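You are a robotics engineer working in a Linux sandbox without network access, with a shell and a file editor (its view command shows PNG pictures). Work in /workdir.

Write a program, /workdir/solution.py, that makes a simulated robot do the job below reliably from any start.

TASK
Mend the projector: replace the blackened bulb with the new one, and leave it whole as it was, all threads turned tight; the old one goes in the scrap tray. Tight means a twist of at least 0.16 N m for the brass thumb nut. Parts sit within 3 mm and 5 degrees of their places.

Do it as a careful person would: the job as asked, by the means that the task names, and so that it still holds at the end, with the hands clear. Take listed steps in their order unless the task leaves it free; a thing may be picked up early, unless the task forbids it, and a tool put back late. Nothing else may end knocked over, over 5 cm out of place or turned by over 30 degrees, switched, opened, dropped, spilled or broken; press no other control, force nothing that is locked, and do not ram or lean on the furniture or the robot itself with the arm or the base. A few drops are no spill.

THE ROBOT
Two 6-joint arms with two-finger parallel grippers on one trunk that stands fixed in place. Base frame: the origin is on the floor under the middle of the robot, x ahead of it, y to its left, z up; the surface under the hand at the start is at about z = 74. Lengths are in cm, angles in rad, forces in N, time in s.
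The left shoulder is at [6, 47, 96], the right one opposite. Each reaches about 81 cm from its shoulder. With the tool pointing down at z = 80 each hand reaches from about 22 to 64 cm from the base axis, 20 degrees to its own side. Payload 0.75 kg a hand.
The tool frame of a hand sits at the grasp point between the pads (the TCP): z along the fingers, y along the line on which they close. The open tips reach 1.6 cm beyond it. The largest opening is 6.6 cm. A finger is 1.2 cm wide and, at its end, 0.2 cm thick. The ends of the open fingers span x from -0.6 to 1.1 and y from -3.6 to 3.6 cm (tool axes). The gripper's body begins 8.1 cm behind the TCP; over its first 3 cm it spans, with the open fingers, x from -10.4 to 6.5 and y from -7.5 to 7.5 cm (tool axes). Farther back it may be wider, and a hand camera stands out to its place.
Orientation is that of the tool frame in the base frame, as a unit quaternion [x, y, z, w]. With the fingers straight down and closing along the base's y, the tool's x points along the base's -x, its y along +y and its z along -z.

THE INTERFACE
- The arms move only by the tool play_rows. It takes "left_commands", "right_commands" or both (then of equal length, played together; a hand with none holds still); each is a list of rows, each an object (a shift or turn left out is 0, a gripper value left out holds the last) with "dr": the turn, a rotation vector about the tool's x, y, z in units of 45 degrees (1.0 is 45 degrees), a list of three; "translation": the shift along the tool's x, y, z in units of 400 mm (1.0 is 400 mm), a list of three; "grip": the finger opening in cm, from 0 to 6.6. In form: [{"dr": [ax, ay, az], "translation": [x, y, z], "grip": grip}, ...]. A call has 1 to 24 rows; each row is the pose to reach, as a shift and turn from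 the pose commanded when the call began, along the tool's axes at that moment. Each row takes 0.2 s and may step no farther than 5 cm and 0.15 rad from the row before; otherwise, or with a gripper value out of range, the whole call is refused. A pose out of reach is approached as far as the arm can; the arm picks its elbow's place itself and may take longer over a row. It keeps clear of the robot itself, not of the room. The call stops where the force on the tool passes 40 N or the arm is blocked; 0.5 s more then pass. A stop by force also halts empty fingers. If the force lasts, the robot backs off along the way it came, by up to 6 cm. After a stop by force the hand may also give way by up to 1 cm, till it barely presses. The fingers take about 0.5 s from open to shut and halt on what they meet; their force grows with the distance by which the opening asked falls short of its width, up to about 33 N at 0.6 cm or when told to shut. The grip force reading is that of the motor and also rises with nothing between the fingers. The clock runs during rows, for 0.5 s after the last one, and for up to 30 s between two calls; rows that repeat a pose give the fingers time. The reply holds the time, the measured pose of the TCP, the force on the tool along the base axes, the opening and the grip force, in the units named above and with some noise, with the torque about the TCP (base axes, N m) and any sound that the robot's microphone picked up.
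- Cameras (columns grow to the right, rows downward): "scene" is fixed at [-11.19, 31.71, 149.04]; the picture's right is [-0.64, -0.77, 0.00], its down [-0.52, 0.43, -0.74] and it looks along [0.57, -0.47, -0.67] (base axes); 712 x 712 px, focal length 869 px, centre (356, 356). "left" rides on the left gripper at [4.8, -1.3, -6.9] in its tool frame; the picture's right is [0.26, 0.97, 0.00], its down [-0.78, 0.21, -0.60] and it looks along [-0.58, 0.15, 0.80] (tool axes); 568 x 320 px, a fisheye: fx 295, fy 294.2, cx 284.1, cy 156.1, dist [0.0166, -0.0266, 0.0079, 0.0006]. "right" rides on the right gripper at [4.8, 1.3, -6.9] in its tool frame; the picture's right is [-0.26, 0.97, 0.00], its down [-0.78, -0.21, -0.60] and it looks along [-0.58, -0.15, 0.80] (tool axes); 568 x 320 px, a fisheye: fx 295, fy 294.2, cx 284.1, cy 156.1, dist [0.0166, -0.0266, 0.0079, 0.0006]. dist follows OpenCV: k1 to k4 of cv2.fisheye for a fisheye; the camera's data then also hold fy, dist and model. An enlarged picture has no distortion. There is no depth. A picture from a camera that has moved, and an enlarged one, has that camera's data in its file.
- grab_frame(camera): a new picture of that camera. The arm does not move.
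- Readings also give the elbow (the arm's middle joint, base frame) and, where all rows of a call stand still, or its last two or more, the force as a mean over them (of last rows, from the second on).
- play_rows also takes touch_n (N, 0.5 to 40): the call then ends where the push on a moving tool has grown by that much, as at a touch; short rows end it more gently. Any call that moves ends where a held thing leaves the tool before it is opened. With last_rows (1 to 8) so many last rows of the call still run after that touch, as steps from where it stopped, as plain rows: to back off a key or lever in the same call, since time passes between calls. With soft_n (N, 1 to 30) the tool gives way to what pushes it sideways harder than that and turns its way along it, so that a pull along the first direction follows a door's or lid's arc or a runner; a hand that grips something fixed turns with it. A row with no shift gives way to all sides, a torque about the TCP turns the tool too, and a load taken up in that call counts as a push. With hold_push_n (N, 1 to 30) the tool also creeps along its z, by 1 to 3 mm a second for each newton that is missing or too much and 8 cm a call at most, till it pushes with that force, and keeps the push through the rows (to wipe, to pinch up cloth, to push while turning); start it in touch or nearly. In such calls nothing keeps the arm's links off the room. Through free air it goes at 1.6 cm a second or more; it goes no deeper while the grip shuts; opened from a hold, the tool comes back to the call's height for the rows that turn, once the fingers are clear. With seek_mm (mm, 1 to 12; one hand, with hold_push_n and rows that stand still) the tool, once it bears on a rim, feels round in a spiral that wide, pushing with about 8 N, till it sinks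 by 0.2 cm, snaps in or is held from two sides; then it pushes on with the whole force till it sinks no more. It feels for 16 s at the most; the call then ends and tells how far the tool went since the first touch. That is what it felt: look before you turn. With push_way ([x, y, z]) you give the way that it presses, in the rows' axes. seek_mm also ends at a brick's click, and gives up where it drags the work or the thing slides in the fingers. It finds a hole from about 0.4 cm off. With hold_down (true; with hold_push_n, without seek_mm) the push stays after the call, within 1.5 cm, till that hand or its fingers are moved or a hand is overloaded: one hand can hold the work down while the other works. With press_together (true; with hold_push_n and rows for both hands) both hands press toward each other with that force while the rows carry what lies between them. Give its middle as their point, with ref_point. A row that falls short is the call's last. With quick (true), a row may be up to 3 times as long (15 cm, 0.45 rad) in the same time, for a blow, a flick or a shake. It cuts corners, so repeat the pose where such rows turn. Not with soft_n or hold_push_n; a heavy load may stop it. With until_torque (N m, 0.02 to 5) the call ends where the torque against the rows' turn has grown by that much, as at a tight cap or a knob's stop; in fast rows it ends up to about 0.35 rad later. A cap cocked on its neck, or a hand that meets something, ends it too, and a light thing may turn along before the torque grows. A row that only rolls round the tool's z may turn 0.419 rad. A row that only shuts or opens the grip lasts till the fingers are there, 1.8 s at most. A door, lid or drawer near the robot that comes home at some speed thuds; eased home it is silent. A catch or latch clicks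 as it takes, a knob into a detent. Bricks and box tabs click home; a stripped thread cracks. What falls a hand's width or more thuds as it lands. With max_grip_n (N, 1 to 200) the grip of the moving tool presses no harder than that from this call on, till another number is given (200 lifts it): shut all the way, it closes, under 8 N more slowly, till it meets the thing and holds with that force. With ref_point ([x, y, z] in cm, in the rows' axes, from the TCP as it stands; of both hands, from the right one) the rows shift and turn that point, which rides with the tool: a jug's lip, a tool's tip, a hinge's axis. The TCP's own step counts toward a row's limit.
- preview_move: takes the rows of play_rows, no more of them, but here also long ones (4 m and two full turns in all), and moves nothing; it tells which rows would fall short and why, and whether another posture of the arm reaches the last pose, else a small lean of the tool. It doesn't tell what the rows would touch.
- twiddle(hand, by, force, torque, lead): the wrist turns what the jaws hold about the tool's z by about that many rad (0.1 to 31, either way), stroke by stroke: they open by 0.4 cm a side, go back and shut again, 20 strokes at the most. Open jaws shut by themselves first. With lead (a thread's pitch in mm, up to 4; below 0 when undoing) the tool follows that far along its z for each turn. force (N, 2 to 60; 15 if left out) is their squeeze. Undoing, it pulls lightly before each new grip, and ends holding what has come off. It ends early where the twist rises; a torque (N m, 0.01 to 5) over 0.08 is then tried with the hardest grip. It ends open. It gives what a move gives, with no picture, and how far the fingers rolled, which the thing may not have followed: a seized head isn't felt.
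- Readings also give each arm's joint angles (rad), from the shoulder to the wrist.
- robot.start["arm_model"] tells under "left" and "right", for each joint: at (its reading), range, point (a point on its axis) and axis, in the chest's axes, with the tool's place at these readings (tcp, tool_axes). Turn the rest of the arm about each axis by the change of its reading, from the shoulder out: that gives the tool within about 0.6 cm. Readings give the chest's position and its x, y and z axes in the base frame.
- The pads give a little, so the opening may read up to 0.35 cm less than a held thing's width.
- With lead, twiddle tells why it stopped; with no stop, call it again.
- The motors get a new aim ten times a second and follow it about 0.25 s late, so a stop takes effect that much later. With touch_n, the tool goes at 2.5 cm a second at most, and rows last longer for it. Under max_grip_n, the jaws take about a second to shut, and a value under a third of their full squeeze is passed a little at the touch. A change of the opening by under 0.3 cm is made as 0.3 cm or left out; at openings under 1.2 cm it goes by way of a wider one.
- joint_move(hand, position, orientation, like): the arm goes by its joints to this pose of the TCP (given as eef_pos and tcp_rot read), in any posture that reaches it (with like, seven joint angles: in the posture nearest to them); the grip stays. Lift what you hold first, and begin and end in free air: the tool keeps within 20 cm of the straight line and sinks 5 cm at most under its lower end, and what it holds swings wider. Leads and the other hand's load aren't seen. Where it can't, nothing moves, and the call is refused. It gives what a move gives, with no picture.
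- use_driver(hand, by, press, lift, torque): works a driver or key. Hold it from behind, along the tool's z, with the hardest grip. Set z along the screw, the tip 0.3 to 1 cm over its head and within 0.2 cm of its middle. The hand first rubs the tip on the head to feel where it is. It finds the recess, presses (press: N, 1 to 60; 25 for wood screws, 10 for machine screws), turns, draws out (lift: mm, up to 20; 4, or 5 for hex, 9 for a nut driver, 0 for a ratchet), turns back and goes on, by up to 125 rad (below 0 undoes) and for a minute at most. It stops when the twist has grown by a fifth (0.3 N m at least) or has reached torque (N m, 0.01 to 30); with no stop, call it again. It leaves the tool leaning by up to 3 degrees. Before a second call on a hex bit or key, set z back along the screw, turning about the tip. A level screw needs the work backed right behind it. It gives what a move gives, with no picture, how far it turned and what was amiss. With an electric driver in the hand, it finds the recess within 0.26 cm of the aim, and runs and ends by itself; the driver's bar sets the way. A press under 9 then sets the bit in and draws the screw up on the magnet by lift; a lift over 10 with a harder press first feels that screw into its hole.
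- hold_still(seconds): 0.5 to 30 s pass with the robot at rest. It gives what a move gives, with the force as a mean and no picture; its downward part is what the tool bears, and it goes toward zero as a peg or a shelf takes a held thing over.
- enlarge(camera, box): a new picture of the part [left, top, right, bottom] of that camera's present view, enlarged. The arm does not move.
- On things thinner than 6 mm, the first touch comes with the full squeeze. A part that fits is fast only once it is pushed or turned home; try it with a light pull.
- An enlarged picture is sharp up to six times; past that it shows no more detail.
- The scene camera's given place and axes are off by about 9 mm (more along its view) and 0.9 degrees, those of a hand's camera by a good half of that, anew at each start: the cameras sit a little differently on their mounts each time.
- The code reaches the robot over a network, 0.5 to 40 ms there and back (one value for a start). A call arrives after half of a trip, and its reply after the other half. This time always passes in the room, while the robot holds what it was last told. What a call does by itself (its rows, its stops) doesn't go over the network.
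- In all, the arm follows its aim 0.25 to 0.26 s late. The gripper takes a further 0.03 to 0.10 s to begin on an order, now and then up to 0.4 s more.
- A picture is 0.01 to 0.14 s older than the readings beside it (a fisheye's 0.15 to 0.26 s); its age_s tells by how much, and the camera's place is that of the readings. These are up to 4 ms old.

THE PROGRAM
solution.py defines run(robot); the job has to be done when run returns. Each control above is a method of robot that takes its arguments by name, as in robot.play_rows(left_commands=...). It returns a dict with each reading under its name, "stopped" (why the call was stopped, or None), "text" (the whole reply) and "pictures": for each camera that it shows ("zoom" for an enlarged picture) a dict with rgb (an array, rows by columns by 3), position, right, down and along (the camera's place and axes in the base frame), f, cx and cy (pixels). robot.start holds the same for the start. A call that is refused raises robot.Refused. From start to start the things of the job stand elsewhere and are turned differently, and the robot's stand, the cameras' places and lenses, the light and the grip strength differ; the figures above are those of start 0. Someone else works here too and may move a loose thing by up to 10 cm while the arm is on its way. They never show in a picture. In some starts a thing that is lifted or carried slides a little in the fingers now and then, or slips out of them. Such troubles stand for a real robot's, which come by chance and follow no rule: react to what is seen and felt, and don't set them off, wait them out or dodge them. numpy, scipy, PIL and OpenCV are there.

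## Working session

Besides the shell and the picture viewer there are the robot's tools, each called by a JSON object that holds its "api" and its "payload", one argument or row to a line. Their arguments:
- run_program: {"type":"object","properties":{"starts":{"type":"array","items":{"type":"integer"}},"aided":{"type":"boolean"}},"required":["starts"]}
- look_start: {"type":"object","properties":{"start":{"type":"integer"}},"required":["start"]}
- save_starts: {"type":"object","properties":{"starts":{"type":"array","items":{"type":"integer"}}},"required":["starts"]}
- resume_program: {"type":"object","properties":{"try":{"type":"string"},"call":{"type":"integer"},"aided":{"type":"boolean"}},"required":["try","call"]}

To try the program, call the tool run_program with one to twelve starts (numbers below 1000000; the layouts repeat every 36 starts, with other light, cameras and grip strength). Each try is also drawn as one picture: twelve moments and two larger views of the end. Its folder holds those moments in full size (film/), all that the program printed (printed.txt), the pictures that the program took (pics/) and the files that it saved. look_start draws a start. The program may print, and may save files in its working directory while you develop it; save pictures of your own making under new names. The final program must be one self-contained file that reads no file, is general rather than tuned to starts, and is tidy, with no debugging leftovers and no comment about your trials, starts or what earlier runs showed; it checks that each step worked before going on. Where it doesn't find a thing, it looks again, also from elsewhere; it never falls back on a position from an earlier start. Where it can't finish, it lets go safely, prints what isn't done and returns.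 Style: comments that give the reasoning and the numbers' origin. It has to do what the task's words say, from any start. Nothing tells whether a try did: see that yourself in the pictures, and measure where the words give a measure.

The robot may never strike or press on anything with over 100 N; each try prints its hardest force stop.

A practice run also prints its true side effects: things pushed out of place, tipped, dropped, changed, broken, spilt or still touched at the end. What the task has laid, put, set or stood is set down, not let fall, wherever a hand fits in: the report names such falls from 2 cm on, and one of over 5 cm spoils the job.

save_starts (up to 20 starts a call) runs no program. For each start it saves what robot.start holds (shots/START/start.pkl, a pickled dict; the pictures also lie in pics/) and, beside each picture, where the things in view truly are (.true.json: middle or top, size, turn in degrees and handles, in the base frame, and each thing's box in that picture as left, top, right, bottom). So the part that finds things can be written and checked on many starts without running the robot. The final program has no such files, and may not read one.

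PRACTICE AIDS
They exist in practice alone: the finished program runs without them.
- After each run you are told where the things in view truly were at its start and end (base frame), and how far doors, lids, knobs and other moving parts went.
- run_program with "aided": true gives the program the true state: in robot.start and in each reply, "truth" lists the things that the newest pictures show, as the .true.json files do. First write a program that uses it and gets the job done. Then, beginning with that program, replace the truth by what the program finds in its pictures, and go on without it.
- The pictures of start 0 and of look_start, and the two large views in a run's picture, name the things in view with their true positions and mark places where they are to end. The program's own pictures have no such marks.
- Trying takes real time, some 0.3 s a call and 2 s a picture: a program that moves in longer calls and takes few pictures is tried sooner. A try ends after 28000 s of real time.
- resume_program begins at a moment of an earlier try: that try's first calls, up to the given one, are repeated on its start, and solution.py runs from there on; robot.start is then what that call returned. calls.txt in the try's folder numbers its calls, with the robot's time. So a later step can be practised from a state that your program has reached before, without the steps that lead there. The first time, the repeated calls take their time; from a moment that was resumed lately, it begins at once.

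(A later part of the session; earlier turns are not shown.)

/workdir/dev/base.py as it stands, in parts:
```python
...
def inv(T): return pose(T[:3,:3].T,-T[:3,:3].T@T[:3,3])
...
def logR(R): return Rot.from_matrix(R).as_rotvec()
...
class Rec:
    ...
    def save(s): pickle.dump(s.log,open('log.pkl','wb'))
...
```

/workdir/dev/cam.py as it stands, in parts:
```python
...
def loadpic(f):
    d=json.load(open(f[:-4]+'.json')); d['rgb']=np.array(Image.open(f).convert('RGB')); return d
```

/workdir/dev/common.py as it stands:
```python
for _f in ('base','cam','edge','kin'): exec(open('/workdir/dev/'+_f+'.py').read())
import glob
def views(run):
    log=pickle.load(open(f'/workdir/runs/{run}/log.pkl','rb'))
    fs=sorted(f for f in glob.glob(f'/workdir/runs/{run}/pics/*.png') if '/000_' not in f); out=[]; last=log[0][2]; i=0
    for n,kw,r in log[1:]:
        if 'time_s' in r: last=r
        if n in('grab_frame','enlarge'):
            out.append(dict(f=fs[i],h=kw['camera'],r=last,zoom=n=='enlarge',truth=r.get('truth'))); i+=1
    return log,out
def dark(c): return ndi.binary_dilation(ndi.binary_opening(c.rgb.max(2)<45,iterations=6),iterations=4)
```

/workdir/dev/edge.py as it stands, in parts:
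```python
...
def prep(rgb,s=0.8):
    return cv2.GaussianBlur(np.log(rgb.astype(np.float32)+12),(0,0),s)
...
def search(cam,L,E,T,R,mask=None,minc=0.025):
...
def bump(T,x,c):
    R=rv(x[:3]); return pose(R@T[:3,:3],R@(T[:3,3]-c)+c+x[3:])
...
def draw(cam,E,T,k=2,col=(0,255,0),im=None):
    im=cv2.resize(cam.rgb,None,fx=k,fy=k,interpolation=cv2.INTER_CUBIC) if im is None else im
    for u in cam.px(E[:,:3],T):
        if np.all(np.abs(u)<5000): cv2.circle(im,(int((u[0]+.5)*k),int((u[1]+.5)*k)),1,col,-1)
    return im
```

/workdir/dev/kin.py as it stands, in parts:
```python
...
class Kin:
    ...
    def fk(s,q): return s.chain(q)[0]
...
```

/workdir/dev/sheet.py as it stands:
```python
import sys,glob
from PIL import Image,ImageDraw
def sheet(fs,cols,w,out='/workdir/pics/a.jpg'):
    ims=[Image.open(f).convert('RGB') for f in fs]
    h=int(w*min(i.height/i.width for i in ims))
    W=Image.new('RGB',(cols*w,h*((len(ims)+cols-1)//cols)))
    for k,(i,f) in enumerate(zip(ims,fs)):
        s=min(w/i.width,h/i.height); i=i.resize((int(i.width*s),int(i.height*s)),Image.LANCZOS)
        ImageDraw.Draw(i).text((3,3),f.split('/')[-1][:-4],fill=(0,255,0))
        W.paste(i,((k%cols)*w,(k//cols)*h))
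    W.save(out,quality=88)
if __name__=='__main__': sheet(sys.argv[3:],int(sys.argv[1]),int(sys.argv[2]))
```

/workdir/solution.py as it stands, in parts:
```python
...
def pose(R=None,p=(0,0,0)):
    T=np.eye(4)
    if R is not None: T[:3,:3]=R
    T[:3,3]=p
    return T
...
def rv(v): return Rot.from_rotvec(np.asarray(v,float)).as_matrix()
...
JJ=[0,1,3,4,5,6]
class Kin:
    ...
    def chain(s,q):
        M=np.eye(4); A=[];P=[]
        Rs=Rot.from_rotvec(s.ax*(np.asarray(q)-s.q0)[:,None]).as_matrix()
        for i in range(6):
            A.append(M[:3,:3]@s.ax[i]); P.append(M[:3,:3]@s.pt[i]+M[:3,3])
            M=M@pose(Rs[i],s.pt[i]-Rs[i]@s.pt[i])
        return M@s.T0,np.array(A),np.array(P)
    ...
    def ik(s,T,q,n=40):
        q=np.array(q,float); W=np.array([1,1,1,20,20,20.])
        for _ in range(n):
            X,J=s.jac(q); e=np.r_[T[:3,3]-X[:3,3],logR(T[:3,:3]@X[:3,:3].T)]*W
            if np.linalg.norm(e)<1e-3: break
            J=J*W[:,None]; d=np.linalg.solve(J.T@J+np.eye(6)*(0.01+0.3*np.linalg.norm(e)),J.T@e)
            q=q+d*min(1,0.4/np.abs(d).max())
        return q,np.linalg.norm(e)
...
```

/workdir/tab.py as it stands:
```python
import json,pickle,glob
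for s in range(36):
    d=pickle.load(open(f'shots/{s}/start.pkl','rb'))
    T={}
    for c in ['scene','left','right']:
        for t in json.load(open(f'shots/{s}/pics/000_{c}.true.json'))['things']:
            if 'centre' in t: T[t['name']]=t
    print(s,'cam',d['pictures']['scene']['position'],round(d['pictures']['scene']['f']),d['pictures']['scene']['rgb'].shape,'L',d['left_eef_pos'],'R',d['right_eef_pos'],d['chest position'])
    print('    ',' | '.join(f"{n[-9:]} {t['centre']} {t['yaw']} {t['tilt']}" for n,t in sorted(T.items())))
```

```bash
cd /workdir/dev && cat > t7.py <<'E'
exec(open('common.py').read())
from scipy.optimize import least_squares
D=pickle.load(open('t6.pkl','rb'))
for X,V in D:
    for v in V: v['c']=Cam(loadpic(v['f'])); v['L']=prep(v['c'].rgb)
# params: xa,xb,za, slope far edge x, slope far edge y, outer y0, outer slope x, outer slope y, gap, zb
def finger(p,w,step=0.15):
    E=[]
    for s in (-1,1):
        y=w/2+p[8]
        A=[p[0],s*y,p[2]]; B=[p[1],s*y,p[9]]; C=[p[1]+p[3]*4.5,s*(y+p[4]*4.5),p[9]-4.5]
        Dd=[p[0],s*(y+p[5]),p[2]]; F=[p[0]+p[6]*2.5,s*(y+p[5]+p[7]*2.5),p[2]-2.5]
        for a,b,side,n in ((A,B,[0,0,1],8),(B,C,[-1,0,0],20),(Dd,F,[1,s,0.5],20),(A,Dd,[1,0,1],1)):
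            a=np.array(a);b=np.array(b); t=(np.arange(n)+1)/(n+1); d=(b-a)/np.linalg.norm(b-a)
            e=np.hstack([a+t[:,None]*(b-a),np.tile(d,(n,1)),np.tile(side,(n,1))])
            E.append(e)
    return np.vstack(E)
p=np.array([.92,-.07,1.55,-.2,0,.15,.35,.35,0,1.55]); x=np.zeros((4,6))
for R in (25,15,8,4,3,2,2):
    M=[]
    for i,(X,V) in enumerate(D):
        for v in V:
            if v['w']<3: continue
            T=bump(X,x[i],X[:3,3]); E=finger(p,v['w']); m,n,ok,b=search(v['c'],v['L'],E,T,R*(1.5 if v['zoom'] else 1),minc=0.06)
            M.append((i,v,m,n,ok))
    def res(z,pr=True):
        p=z[:10]; x=z[10:].reshape(4,6); r=[]
        for i,v,m,n,ok in M:
            X=D[i][0]; r.append((((v['c'].px(finger(p,v['w'])[:,:3],bump(X,x[i],X[:3,3]))-m)*n).sum(1))[ok]/max(.4,R/5))
        r=np.concatenate(r)
        return np.r_[r,(x/[.0005,.0005,.0005,.015,.015,.05]).ravel(),(p[2]-1.6)/.001,p[4]/.01] if pr else r*max(.4,R/5)
    s=least_squares(res,np.r_[p,x.ravel()],loss='soft_l1'); p=s.x[:10]; x=s.x[10:].reshape(4,6)
print(np.median(abs(res(s.x,False))),p.round(3).tolist()); print(np.c_[np.degrees(x[:,:3]),x[:,3:]])
ims=[]
for i,k in ((0,0),(0,4),(3,2),(1,2)):
    X,V=D[i]; v=V[k]; c=v['c']; c.rgb=(255*(c.rgb/255.)**.5).astype(np.uint8); ims.append(draw(c,finger(p,v['w']),bump(X,x[i],X[:3,3]),k=1.5))
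Image.fromarray(np.vstack([np.hstack(ims[:2]),np.hstack(ims[2:])])).save('../pics/a.jpg',quality=88)
E
python3 t7.py
```

```text
0.14327109327387003 [0.928, -0.071, 1.6, -0.348, 0.097, 0.165, 0.202, 0.447, -0.009, 1.59]
[[-0.   -0.01 -0.2  -0.01 -0.02  0.06]
 [ 0.1  -0.02  0.    0.05 -0.03  0.04]
 [ 0.03  0.01 -0.33  0.01 -0.01  0.13]
 [-0.03  0.03  0.16 -0.04  0.04 -0.34]]
```

View /workdir/pics/a.jpg

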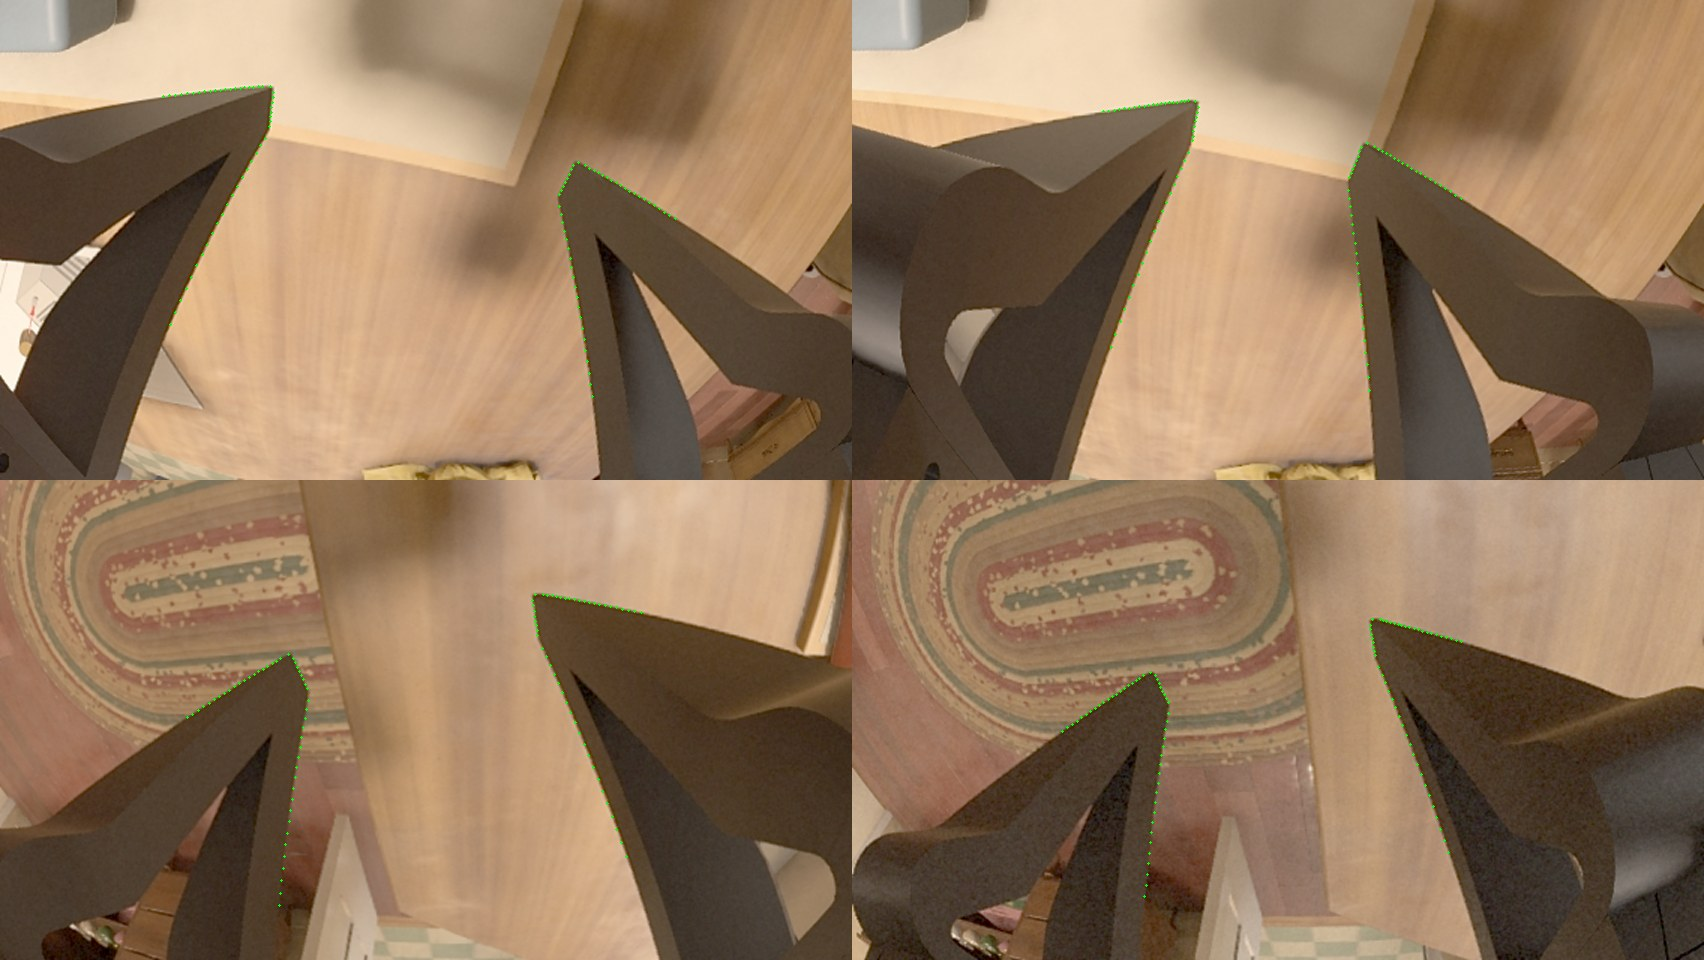

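```bash
cd /workdir
cd dev; cat > t8.py <<'E'
exec(open('common.py').read())
import matplotlib
E
cat > t8.py <<'E'
exec(open('common.py').read())
for run in ('006_start0','006_start8'):
  log=pickle.load(open(f'../runs/{run}/log.pkl','rb'))
  for h in ('left','right'):
    K=Kin(log[0][2],h); C=K.T0.copy(); qp=K.q0; A=[]
    for i,(n,kw,r) in enumerate(log):
        if h+'_commands' not in kw: continue
        rows=kw[h+'_commands']; P=[C]+[C@pose(rv(np.array(row.get('dr',[0,0,0]))*np.pi/4),np.array(row.get('translation',[0,0,0]))*40) for row in rows]
        C=P[-1]; q=np.array(r[h+'_joint angles'])[JJ]; qc,e=K.ik(C,q)
        if len(P)>3 and 'dr' in rows[0]:
            v=qc-K.ik(P[-3],q)[0]; T,Ax,Pt=K.chain(q)
            A.append(np.r_[v,qc-q,np.hypot(*(Pt[4]-Pt[1])[:2])])
    A=np.array(A); print(run,h)
    for j in range(6):
        s=''
        for sg in (-1,1):
            m=A[:,j]*sg>0.01; s+=f'  {sg:+d}: n={m.sum():2d} {A[m,6+j].mean()*1e3:6.1f} sd {A[m,6+j].std()*1e3:4.1f} corr(reach) {np.corrcoef(A[m,6+j],A[m,12])[0,1]:5.2f} corr(v) {np.corrcoef(A[m,6+j],A[m,j])[0,1]:5.2f}'
        print(j,s)
E
python3 t8.py
```

```text
006_start0 left
0   -1: n=13   -2.3 sd  2.4 corr(reach)  0.48 corr(v) -0.32  +1: n=12   -0.2 sd  2.5 corr(reach) -0.24 corr(v)  0.20
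1   -1: n=12  -16.3 sd  5.8 corr(reach) -0.93 corr(v) -0.65  +1: n= 9    1.2 sd  9.8 corr(reach) -0.40 corr(v)  0.29
2   -1: n=10   -2.0 sd 17.0 corr(reach)  0.44 corr(v) -0.07  +1: n=13    6.1 sd  3.1 corr(reach)  0.16 corr(v) -0.26
3   -1: n=11    2.5 sd  3.5 corr(reach)  0.03 corr(v)  0.39  +1: n=12    6.0 sd  3.0 corr(reach)  0.05 corr(v)  0.11
4   -1: n=14   -2.2 sd  2.8 corr(reach) -0.57 corr(v)  0.17  +1: n= 9   -0.2 sd  9.2 corr(reach) -0.33 corr(v)  0.45
5   -1: n=12   -3.7 sd  4.9 corr(reach)  0.15 corr(v) -0.25  +1: n=11    1.7 sd  5.5 corr(reach)  0.13 corr(v)  0.01
006_start0 right
0   -1: n=12    0.5 sd  2.4 corr(reach) -0.73 corr(v) -0.62  +1: n= 9   -0.9 sd  3.6 corr(reach) -0.27 corr(v) -0.14
1   -1: n=11  -19.7 sd 11.4 corr(reach) -0.88 corr(v) -0.57  +1: n=13    9.0 sd  7.6 corr(reach)  0.02 corr(v)  0.45
2   -1: n=13   -9.5 sd 16.4 corr(reach) -0.04 corr(v)  0.43  +1: n=13   10.0 sd 18.7 corr(reach)  0.39 corr(v) -0.06
3   -1: n= 7    0.9 sd  3.3 corr(reach) -0.04 corr(v) -0.19  +1: n= 9    4.3 sd  3.2 corr(reach)  0.94 corr(v)  0.26
4   -1: n=12   -7.6 sd  9.6 corr(reach) -0.41 corr(v) -0.26  +1: n=11    3.8 sd  9.0 corr(reach) -0.14 corr(v)  0.24
5   -1: n=14    1.2 sd  7.7 corr(reach) -0.34 corr(v)  0.02  +1: n=12    2.7 sd  4.3 corr(reach) -0.37 corr(v)  0.12
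006_start8 left
0   -1: n=13   -1.3 sd  3.8 corr(reach)  0.46 corr(v)  0.36  +1: n=11   -1.3 sd  3.5 corr(reach) -0.30 corr(v)  0.27
1   -1: n=10  -14.8 sd  4.4 corr(reach) -0.76 corr(v) -0.19  +1: n=11    4.2 sd  4.4 corr(reach) -0.81 corr(v)  0.50
2   -1: n=12   -5.1 sd  7.2 corr(reach)  0.70 corr(v)  0.00  +1: n=10    4.3 sd  4.4 corr(reach)  0.31 corr(v) -0.00
3   -1: n=10    0.3 sd  2.3 corr(reach)  0.20 corr(v)  0.52  +1: n=11    3.1 sd  2.8 corr(reach)  0.54 corr(v)  0.06
4   -1: n=10   -3.9 sd  2.1 corr(reach) -0.05 corr(v) -0.29  +1: n= 9    1.4 sd  5.2 corr(reach) -0.84 corr(v)  0.42
5   -1: n=14   -2.9 sd  3.5 corr(reach)  0.20 corr(v)  0.08  +1: n=12    4.5 sd  5.1 corr(reach) -0.26 corr(v)  0.31
006_start8 right
0   -1: n=13   -1.6 sd  3.1 corr(reach)  0.51 corr(v)  0.37  +1: n= 8    0.3 sd  1.9 corr(reach) -0.52 corr(v)  0.42
1   -1: n=11  -24.9 sd  6.9 corr(reach) -0.89 corr(v) -0.43  +1: n=13   -7.8 sd 17.7 corr(reach) -0.39 corr(v) -0.25
2   -1: n=14   14.0 sd 32.9 corr(reach)  0.40 corr(v) -0.30  +1: n=11   13.9 sd  6.0 corr(reach)  0.57 corr(v) -0.37
3   -1: n= 7    1.7 sd  4.0 corr(reach)  0.59 corr(v)  0.19  +1: n=13    5.8 sd  2.8 corr(reach) -0.33 corr(v)  0.11
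4   -1: n=11   -7.8 sd  5.8 corr(reach) -0.73 corr(v)  0.07  +1: n=12   -6.3 sd 17.9 corr(reach) -0.57 corr(v) -0.12
5   -1: n=14   -1.4 sd  4.1 corr(reach)  0.26 corr(v)  0.07  +1: n=11    8.6 sd 12.0 corr(reach)  0.26 corr(v)  0.19
```

```bash
cd /workdir/dev; cat > t8.py <<'E'
exec(open('common.py').read())
for run in ('006_start0','006_start8'):
  log=pickle.load(open(f'../runs/{run}/log.pkl','rb'))
  for h in ('right',):
    K=Kin(log[0][2],h); C=K.T0.copy(); qp=K.q0; A=[]
    for i,(n,kw,r) in enumerate(log):
        if h+'_commands' not in kw: continue
        rows=kw[h+'_commands']; P=[C]+[C@pose(rv(np.array(row.get('dr',[0,0,0]))*np.pi/4),np.array(row.get('translation',[0,0,0]))*40) for row in rows]
        C=P[-1]; q=np.array(r[h+'_joint angles'])[JJ]; qc,e=K.ik(C,q)
        if 'dr' in rows[0] and (q[2]<0.62 or abs(qc-q)[2]>0.025): print(i,q,np.round((qc-q)*1000),round(e,2),[l for l in r['text'].split('\n') if ':' not in l or 'short' in l])
E
python3 t8.py
```

```text
99 [0.95 0.79 0.61 0.34 1.54 1.14] [ 2.  9. -7. -2. -2. -3.] 0.0 []
103 [ 1.19  0.79  0.46 -0.27  1.72 -0.89] [ -1. -34.  26.  -1. -16.   2.] 0.0 []
109 [ 1.28  0.84  0.41 -0.48  1.73 -1.13] [-1. -5. 18.  6. -9.  5.] 0.0 []
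117 [ 1.14  0.74  0.58 -0.12  1.61 -0.33] [  0.  13. -19.   6.  11.   5.] 0.0 []
119 [ 1.3   0.92  0.33 -0.47  1.78 -1.12] [ -3. -44.  69.   7. -36.  18.] 0.0 []
125 [ 1.3   0.85  0.5  -0.5   1.54 -1.29] [ -5.  28. -52.  -1.  23.  -6.] 0.0 []
133 [ 1.25  0.7   0.61 -0.34  1.61 -0.29] [-2. -2. 12.  6. -7.  7.] 0.0 []
91 [0.82 0.77 0.53 0.41 1.73 0.94] [ -0. -10.  25.   0. -12.  -7.] 0.0 []
95 [ 1.33  0.85  0.48 -0.62  1.72 -1.14] [ 0. -8. 16.  1. -8.  2.] 0.0 []
109 [ 1.09  0.7   0.55 -0.13  1.69 -1.84] [  1.   6. -10.   2.   5.  -0.] 0.0 []
111 [ 1.3   0.94  0.34 -0.55  1.84 -1.26] [ -1. -54. 109.  11. -50.  42.] 0.0 []
119 [ 1.02  0.72  0.61 -0.07  1.62 -0.87] [ 1. -8. 17.  8. -7.  3.] 0.0 []
121 [ 0.97  0.8   0.55  0.09  1.61 -1.08] [  3. -17.  32.   5. -21.   1.] 0.0 []
129 [ 1.25  0.9   0.36 -0.34  1.89  0.17] [  1. -33.  53.   7. -32.  17.] 0.0 []
133 [ 1.04  0.72  0.59 -0.01  1.71  0.64] [ -4.  13. -22.   7.  14.  -3.] 0.0 []
```

```bash
cd /workdir/dev; cat > t9.py <<'E'
exec(open('common.py').read())
from scipy.optimize import least_squares
out=pickle.load(open('t4.pkl','rb'))
def grav(K,q):
    T,A,P=K.chain(q); M=[(P[2],0.8,2),(P[4],0.9,4),(T[:3,3]-11*T[:3,2],0.9,6)]
    return np.array([sum(m*np.cross(p-P[j],[0,0,-.0981])@A[j] for p,m,n in M if j<n) for j in range(6)])
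for run in ('006_start0','006_start8'):
  log,_=views(run)
  for h in ('left','right'):
    K=Kin(log[0][2],h); V=[v for v in out if v['run']==run and v['h']==h and v['n']>120]
    c0=Cam(dict(log[0][2]['pictures'][h],rgb=None)); X0=inv(K.T0)@c0.T
    C=K.T0.copy(); dirs={}
    for i,(n,kw,r) in enumerate(log):
        if h+'_commands' not in kw: continue
        rows=kw[h+'_commands']; P=[C]+[C@pose(rv(np.array(row.get('dr',[0,0,0]))*np.pi/4),np.array(row.get('translation',[0,0,0]))*40) for row in rows]
        C=P[-1]; q=np.array(r[h+'_joint angles'])[JJ]; qc,e=K.ik(C,q)
        if len(P)>3: dirs[r['time_s']]=np.tanh((qc-K.ik(P[-4],q)[0])/0.02)
    for v in V:
        q=np.array(v['r'][h+'_joint angles'])[JJ]; v['q']=K.ik(v['T0']@inv(X0),q)[0]; v['g']=grav(K,v['q']); v['d']=dirs[v['r']['time_s']]
    print(run,h,len(V),'g',V[0]['g'])
    for name,use in (('offs+sag',np.r_[np.ones(12),np.zeros(18)]),('+backlash',np.r_[np.ones(18),np.zeros(12)]),('+gain',np.r_[np.ones(24),np.zeros(6)]),('+base',np.ones(30))):
        def res(x,pr=True):
            y=x[6:]*use; r=[]
            for v in V:
                T=K.fk(v['q']+y[:6]+y[6:12]*v['g']+y[12:18]*v['d']+y[18:24]*(v['q']-K.q0)); T=pose(rv(y[24:27])@T[:3,:3],T[:3,3]+y[27:30])
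                Tm=v['W']@inv(X0@pose(rv(x[:3]),x[3:6]))
                r.append(np.r_[(Tm[:3,3]-T[:3,3])/0.07,logR(Tm[:3,:3]@T[:3,:3].T)/0.003])
            r=np.array(r)
            return np.r_[r.ravel(),x[:3]/.01,x[3:6]/.5,x[6:12]/.1,x[12:18]/.01,x[18:24]/.01,x[24:30]/.02,x[30:33]/.01,x[33:]/.5] if pr else r*[.07,.07,.07,.17,.17,.17]
        s=least_squares(res,np.zeros(36),loss='soft_l1'); r=res(s.x,False); x=s.x
        print(' ',name,'med',np.median(abs(r),0))
        if name in('+gain',): print('     cam',np.degrees(x[:3]),X0[:3,:3]@x[3:6],'dq',np.degrees(x[6:12]),'\n     sag',x[12:18]*1e3,'bl',x[18:24]*1e3,'gain',x[24:30]*1e3)
E
python3 t9.py
```

```text
006_start0 left 18 g [ 0.   10.12  5.07  0.38 -0.07  0.  ]
  offs+sag med [0.07 0.1  0.06 0.15 0.13 0.12]
  +backlash med [0.04 0.07 0.07 0.1  0.13 0.18]
  +gain med [0.04 0.06 0.08 0.14 0.14 0.13]
     cam [-0.3  -0.12 -0.07] [-0.58  0.33  0.43] dq [-0.08 -2.94  0.47  1.73 -1.93 -3.55] 
     sag [ 0.    3.23  2.29  0.49 -4.76  0.01] bl [ 1.25 -1.9  -1.65 -0.72 -2.17 -0.45] gain [  6.47   1.53   9.36 -13.65   8.45  -1.18]
  +base med [0.03 0.04 0.07 0.1  0.13 0.09]
006_start0 right 22 g [ 0.    9.8   5.52 -0.02  0.29  0.  ]
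  offs+sag med [0.07 0.08 0.11 0.27 0.32 0.18]
  +backlash med [0.05 0.07 0.1  0.28 0.28 0.12]
  +gain med [0.05 0.1  0.09 0.29 0.32 0.17]
     cam [-0.28  0.31  0.16] [ 0.44  0.37 -0.61] dq [ 2.13  3.22 -0.09 -6.07  0.26 -1.45] 
     sag [-0.   -2.09 -4.66  3.9   1.63  0.02] bl [-0.78 -1.35 -2.48 -4.19 -2.21 -3.36] gain [-23.69   8.15   5.11  -5.73   6.93  -0.47]
  +base med [0.05 0.06 0.06 0.26 0.19 0.11]
006_start8 left 22 g [ 0.   10.04  5.32  0.33  0.03  0.  ]
  offs+sag med [0.05 0.04 0.05 0.15 0.22 0.11]
  +backlash med [0.05 0.04 0.04 0.15 0.16 0.1 ]
  +gain med [0.05 0.04 0.05 0.13 0.15 0.08]
     cam [-0.38 -0.07 -0.06] [ 0.57 -0.09 -0.29] dq [-0.98  0.53 -0.14  2.54 -0.51  0.19] 
     sag [-0.   -1.8   3.15  0.13 -2.63  0.01] bl [-0.32 -0.32 -0.81 -3.36 -1.13 -1.64] gain [-2.63  1.88 -8.79 -0.33  0.16 -0.61]
  +base med [0.05 0.03 0.04 0.1  0.16 0.11]
006_start8 right 22 g [ 0.   11.6   5.17 -0.3   0.1   0.  ]
  offs+sag med [0.13 0.09 0.08 0.39 0.17 0.14]
  +backlash med [0.1  0.11 0.07 0.38 0.31 0.15]
  +gain med [0.08 0.1  0.06 0.25 0.3  0.18]
     cam [-0.58 -0.18 -0.21] [-0.26  0.08 -0.33] dq [ 2.11  5.36 -1.27 -4.44 -0.52 -5.55] 
     sag [ 0.   -6.22 -0.56  1.58 18.95  0.  ] bl [ 1.74  0.68  0.82  0.02  2.21 -1.67] gain [-62.57   9.74 -10.26 -16.61  11.23  -1.05]
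  +base med [0.08 0.08 0.04 0.23 0.27 0.1 ]
```

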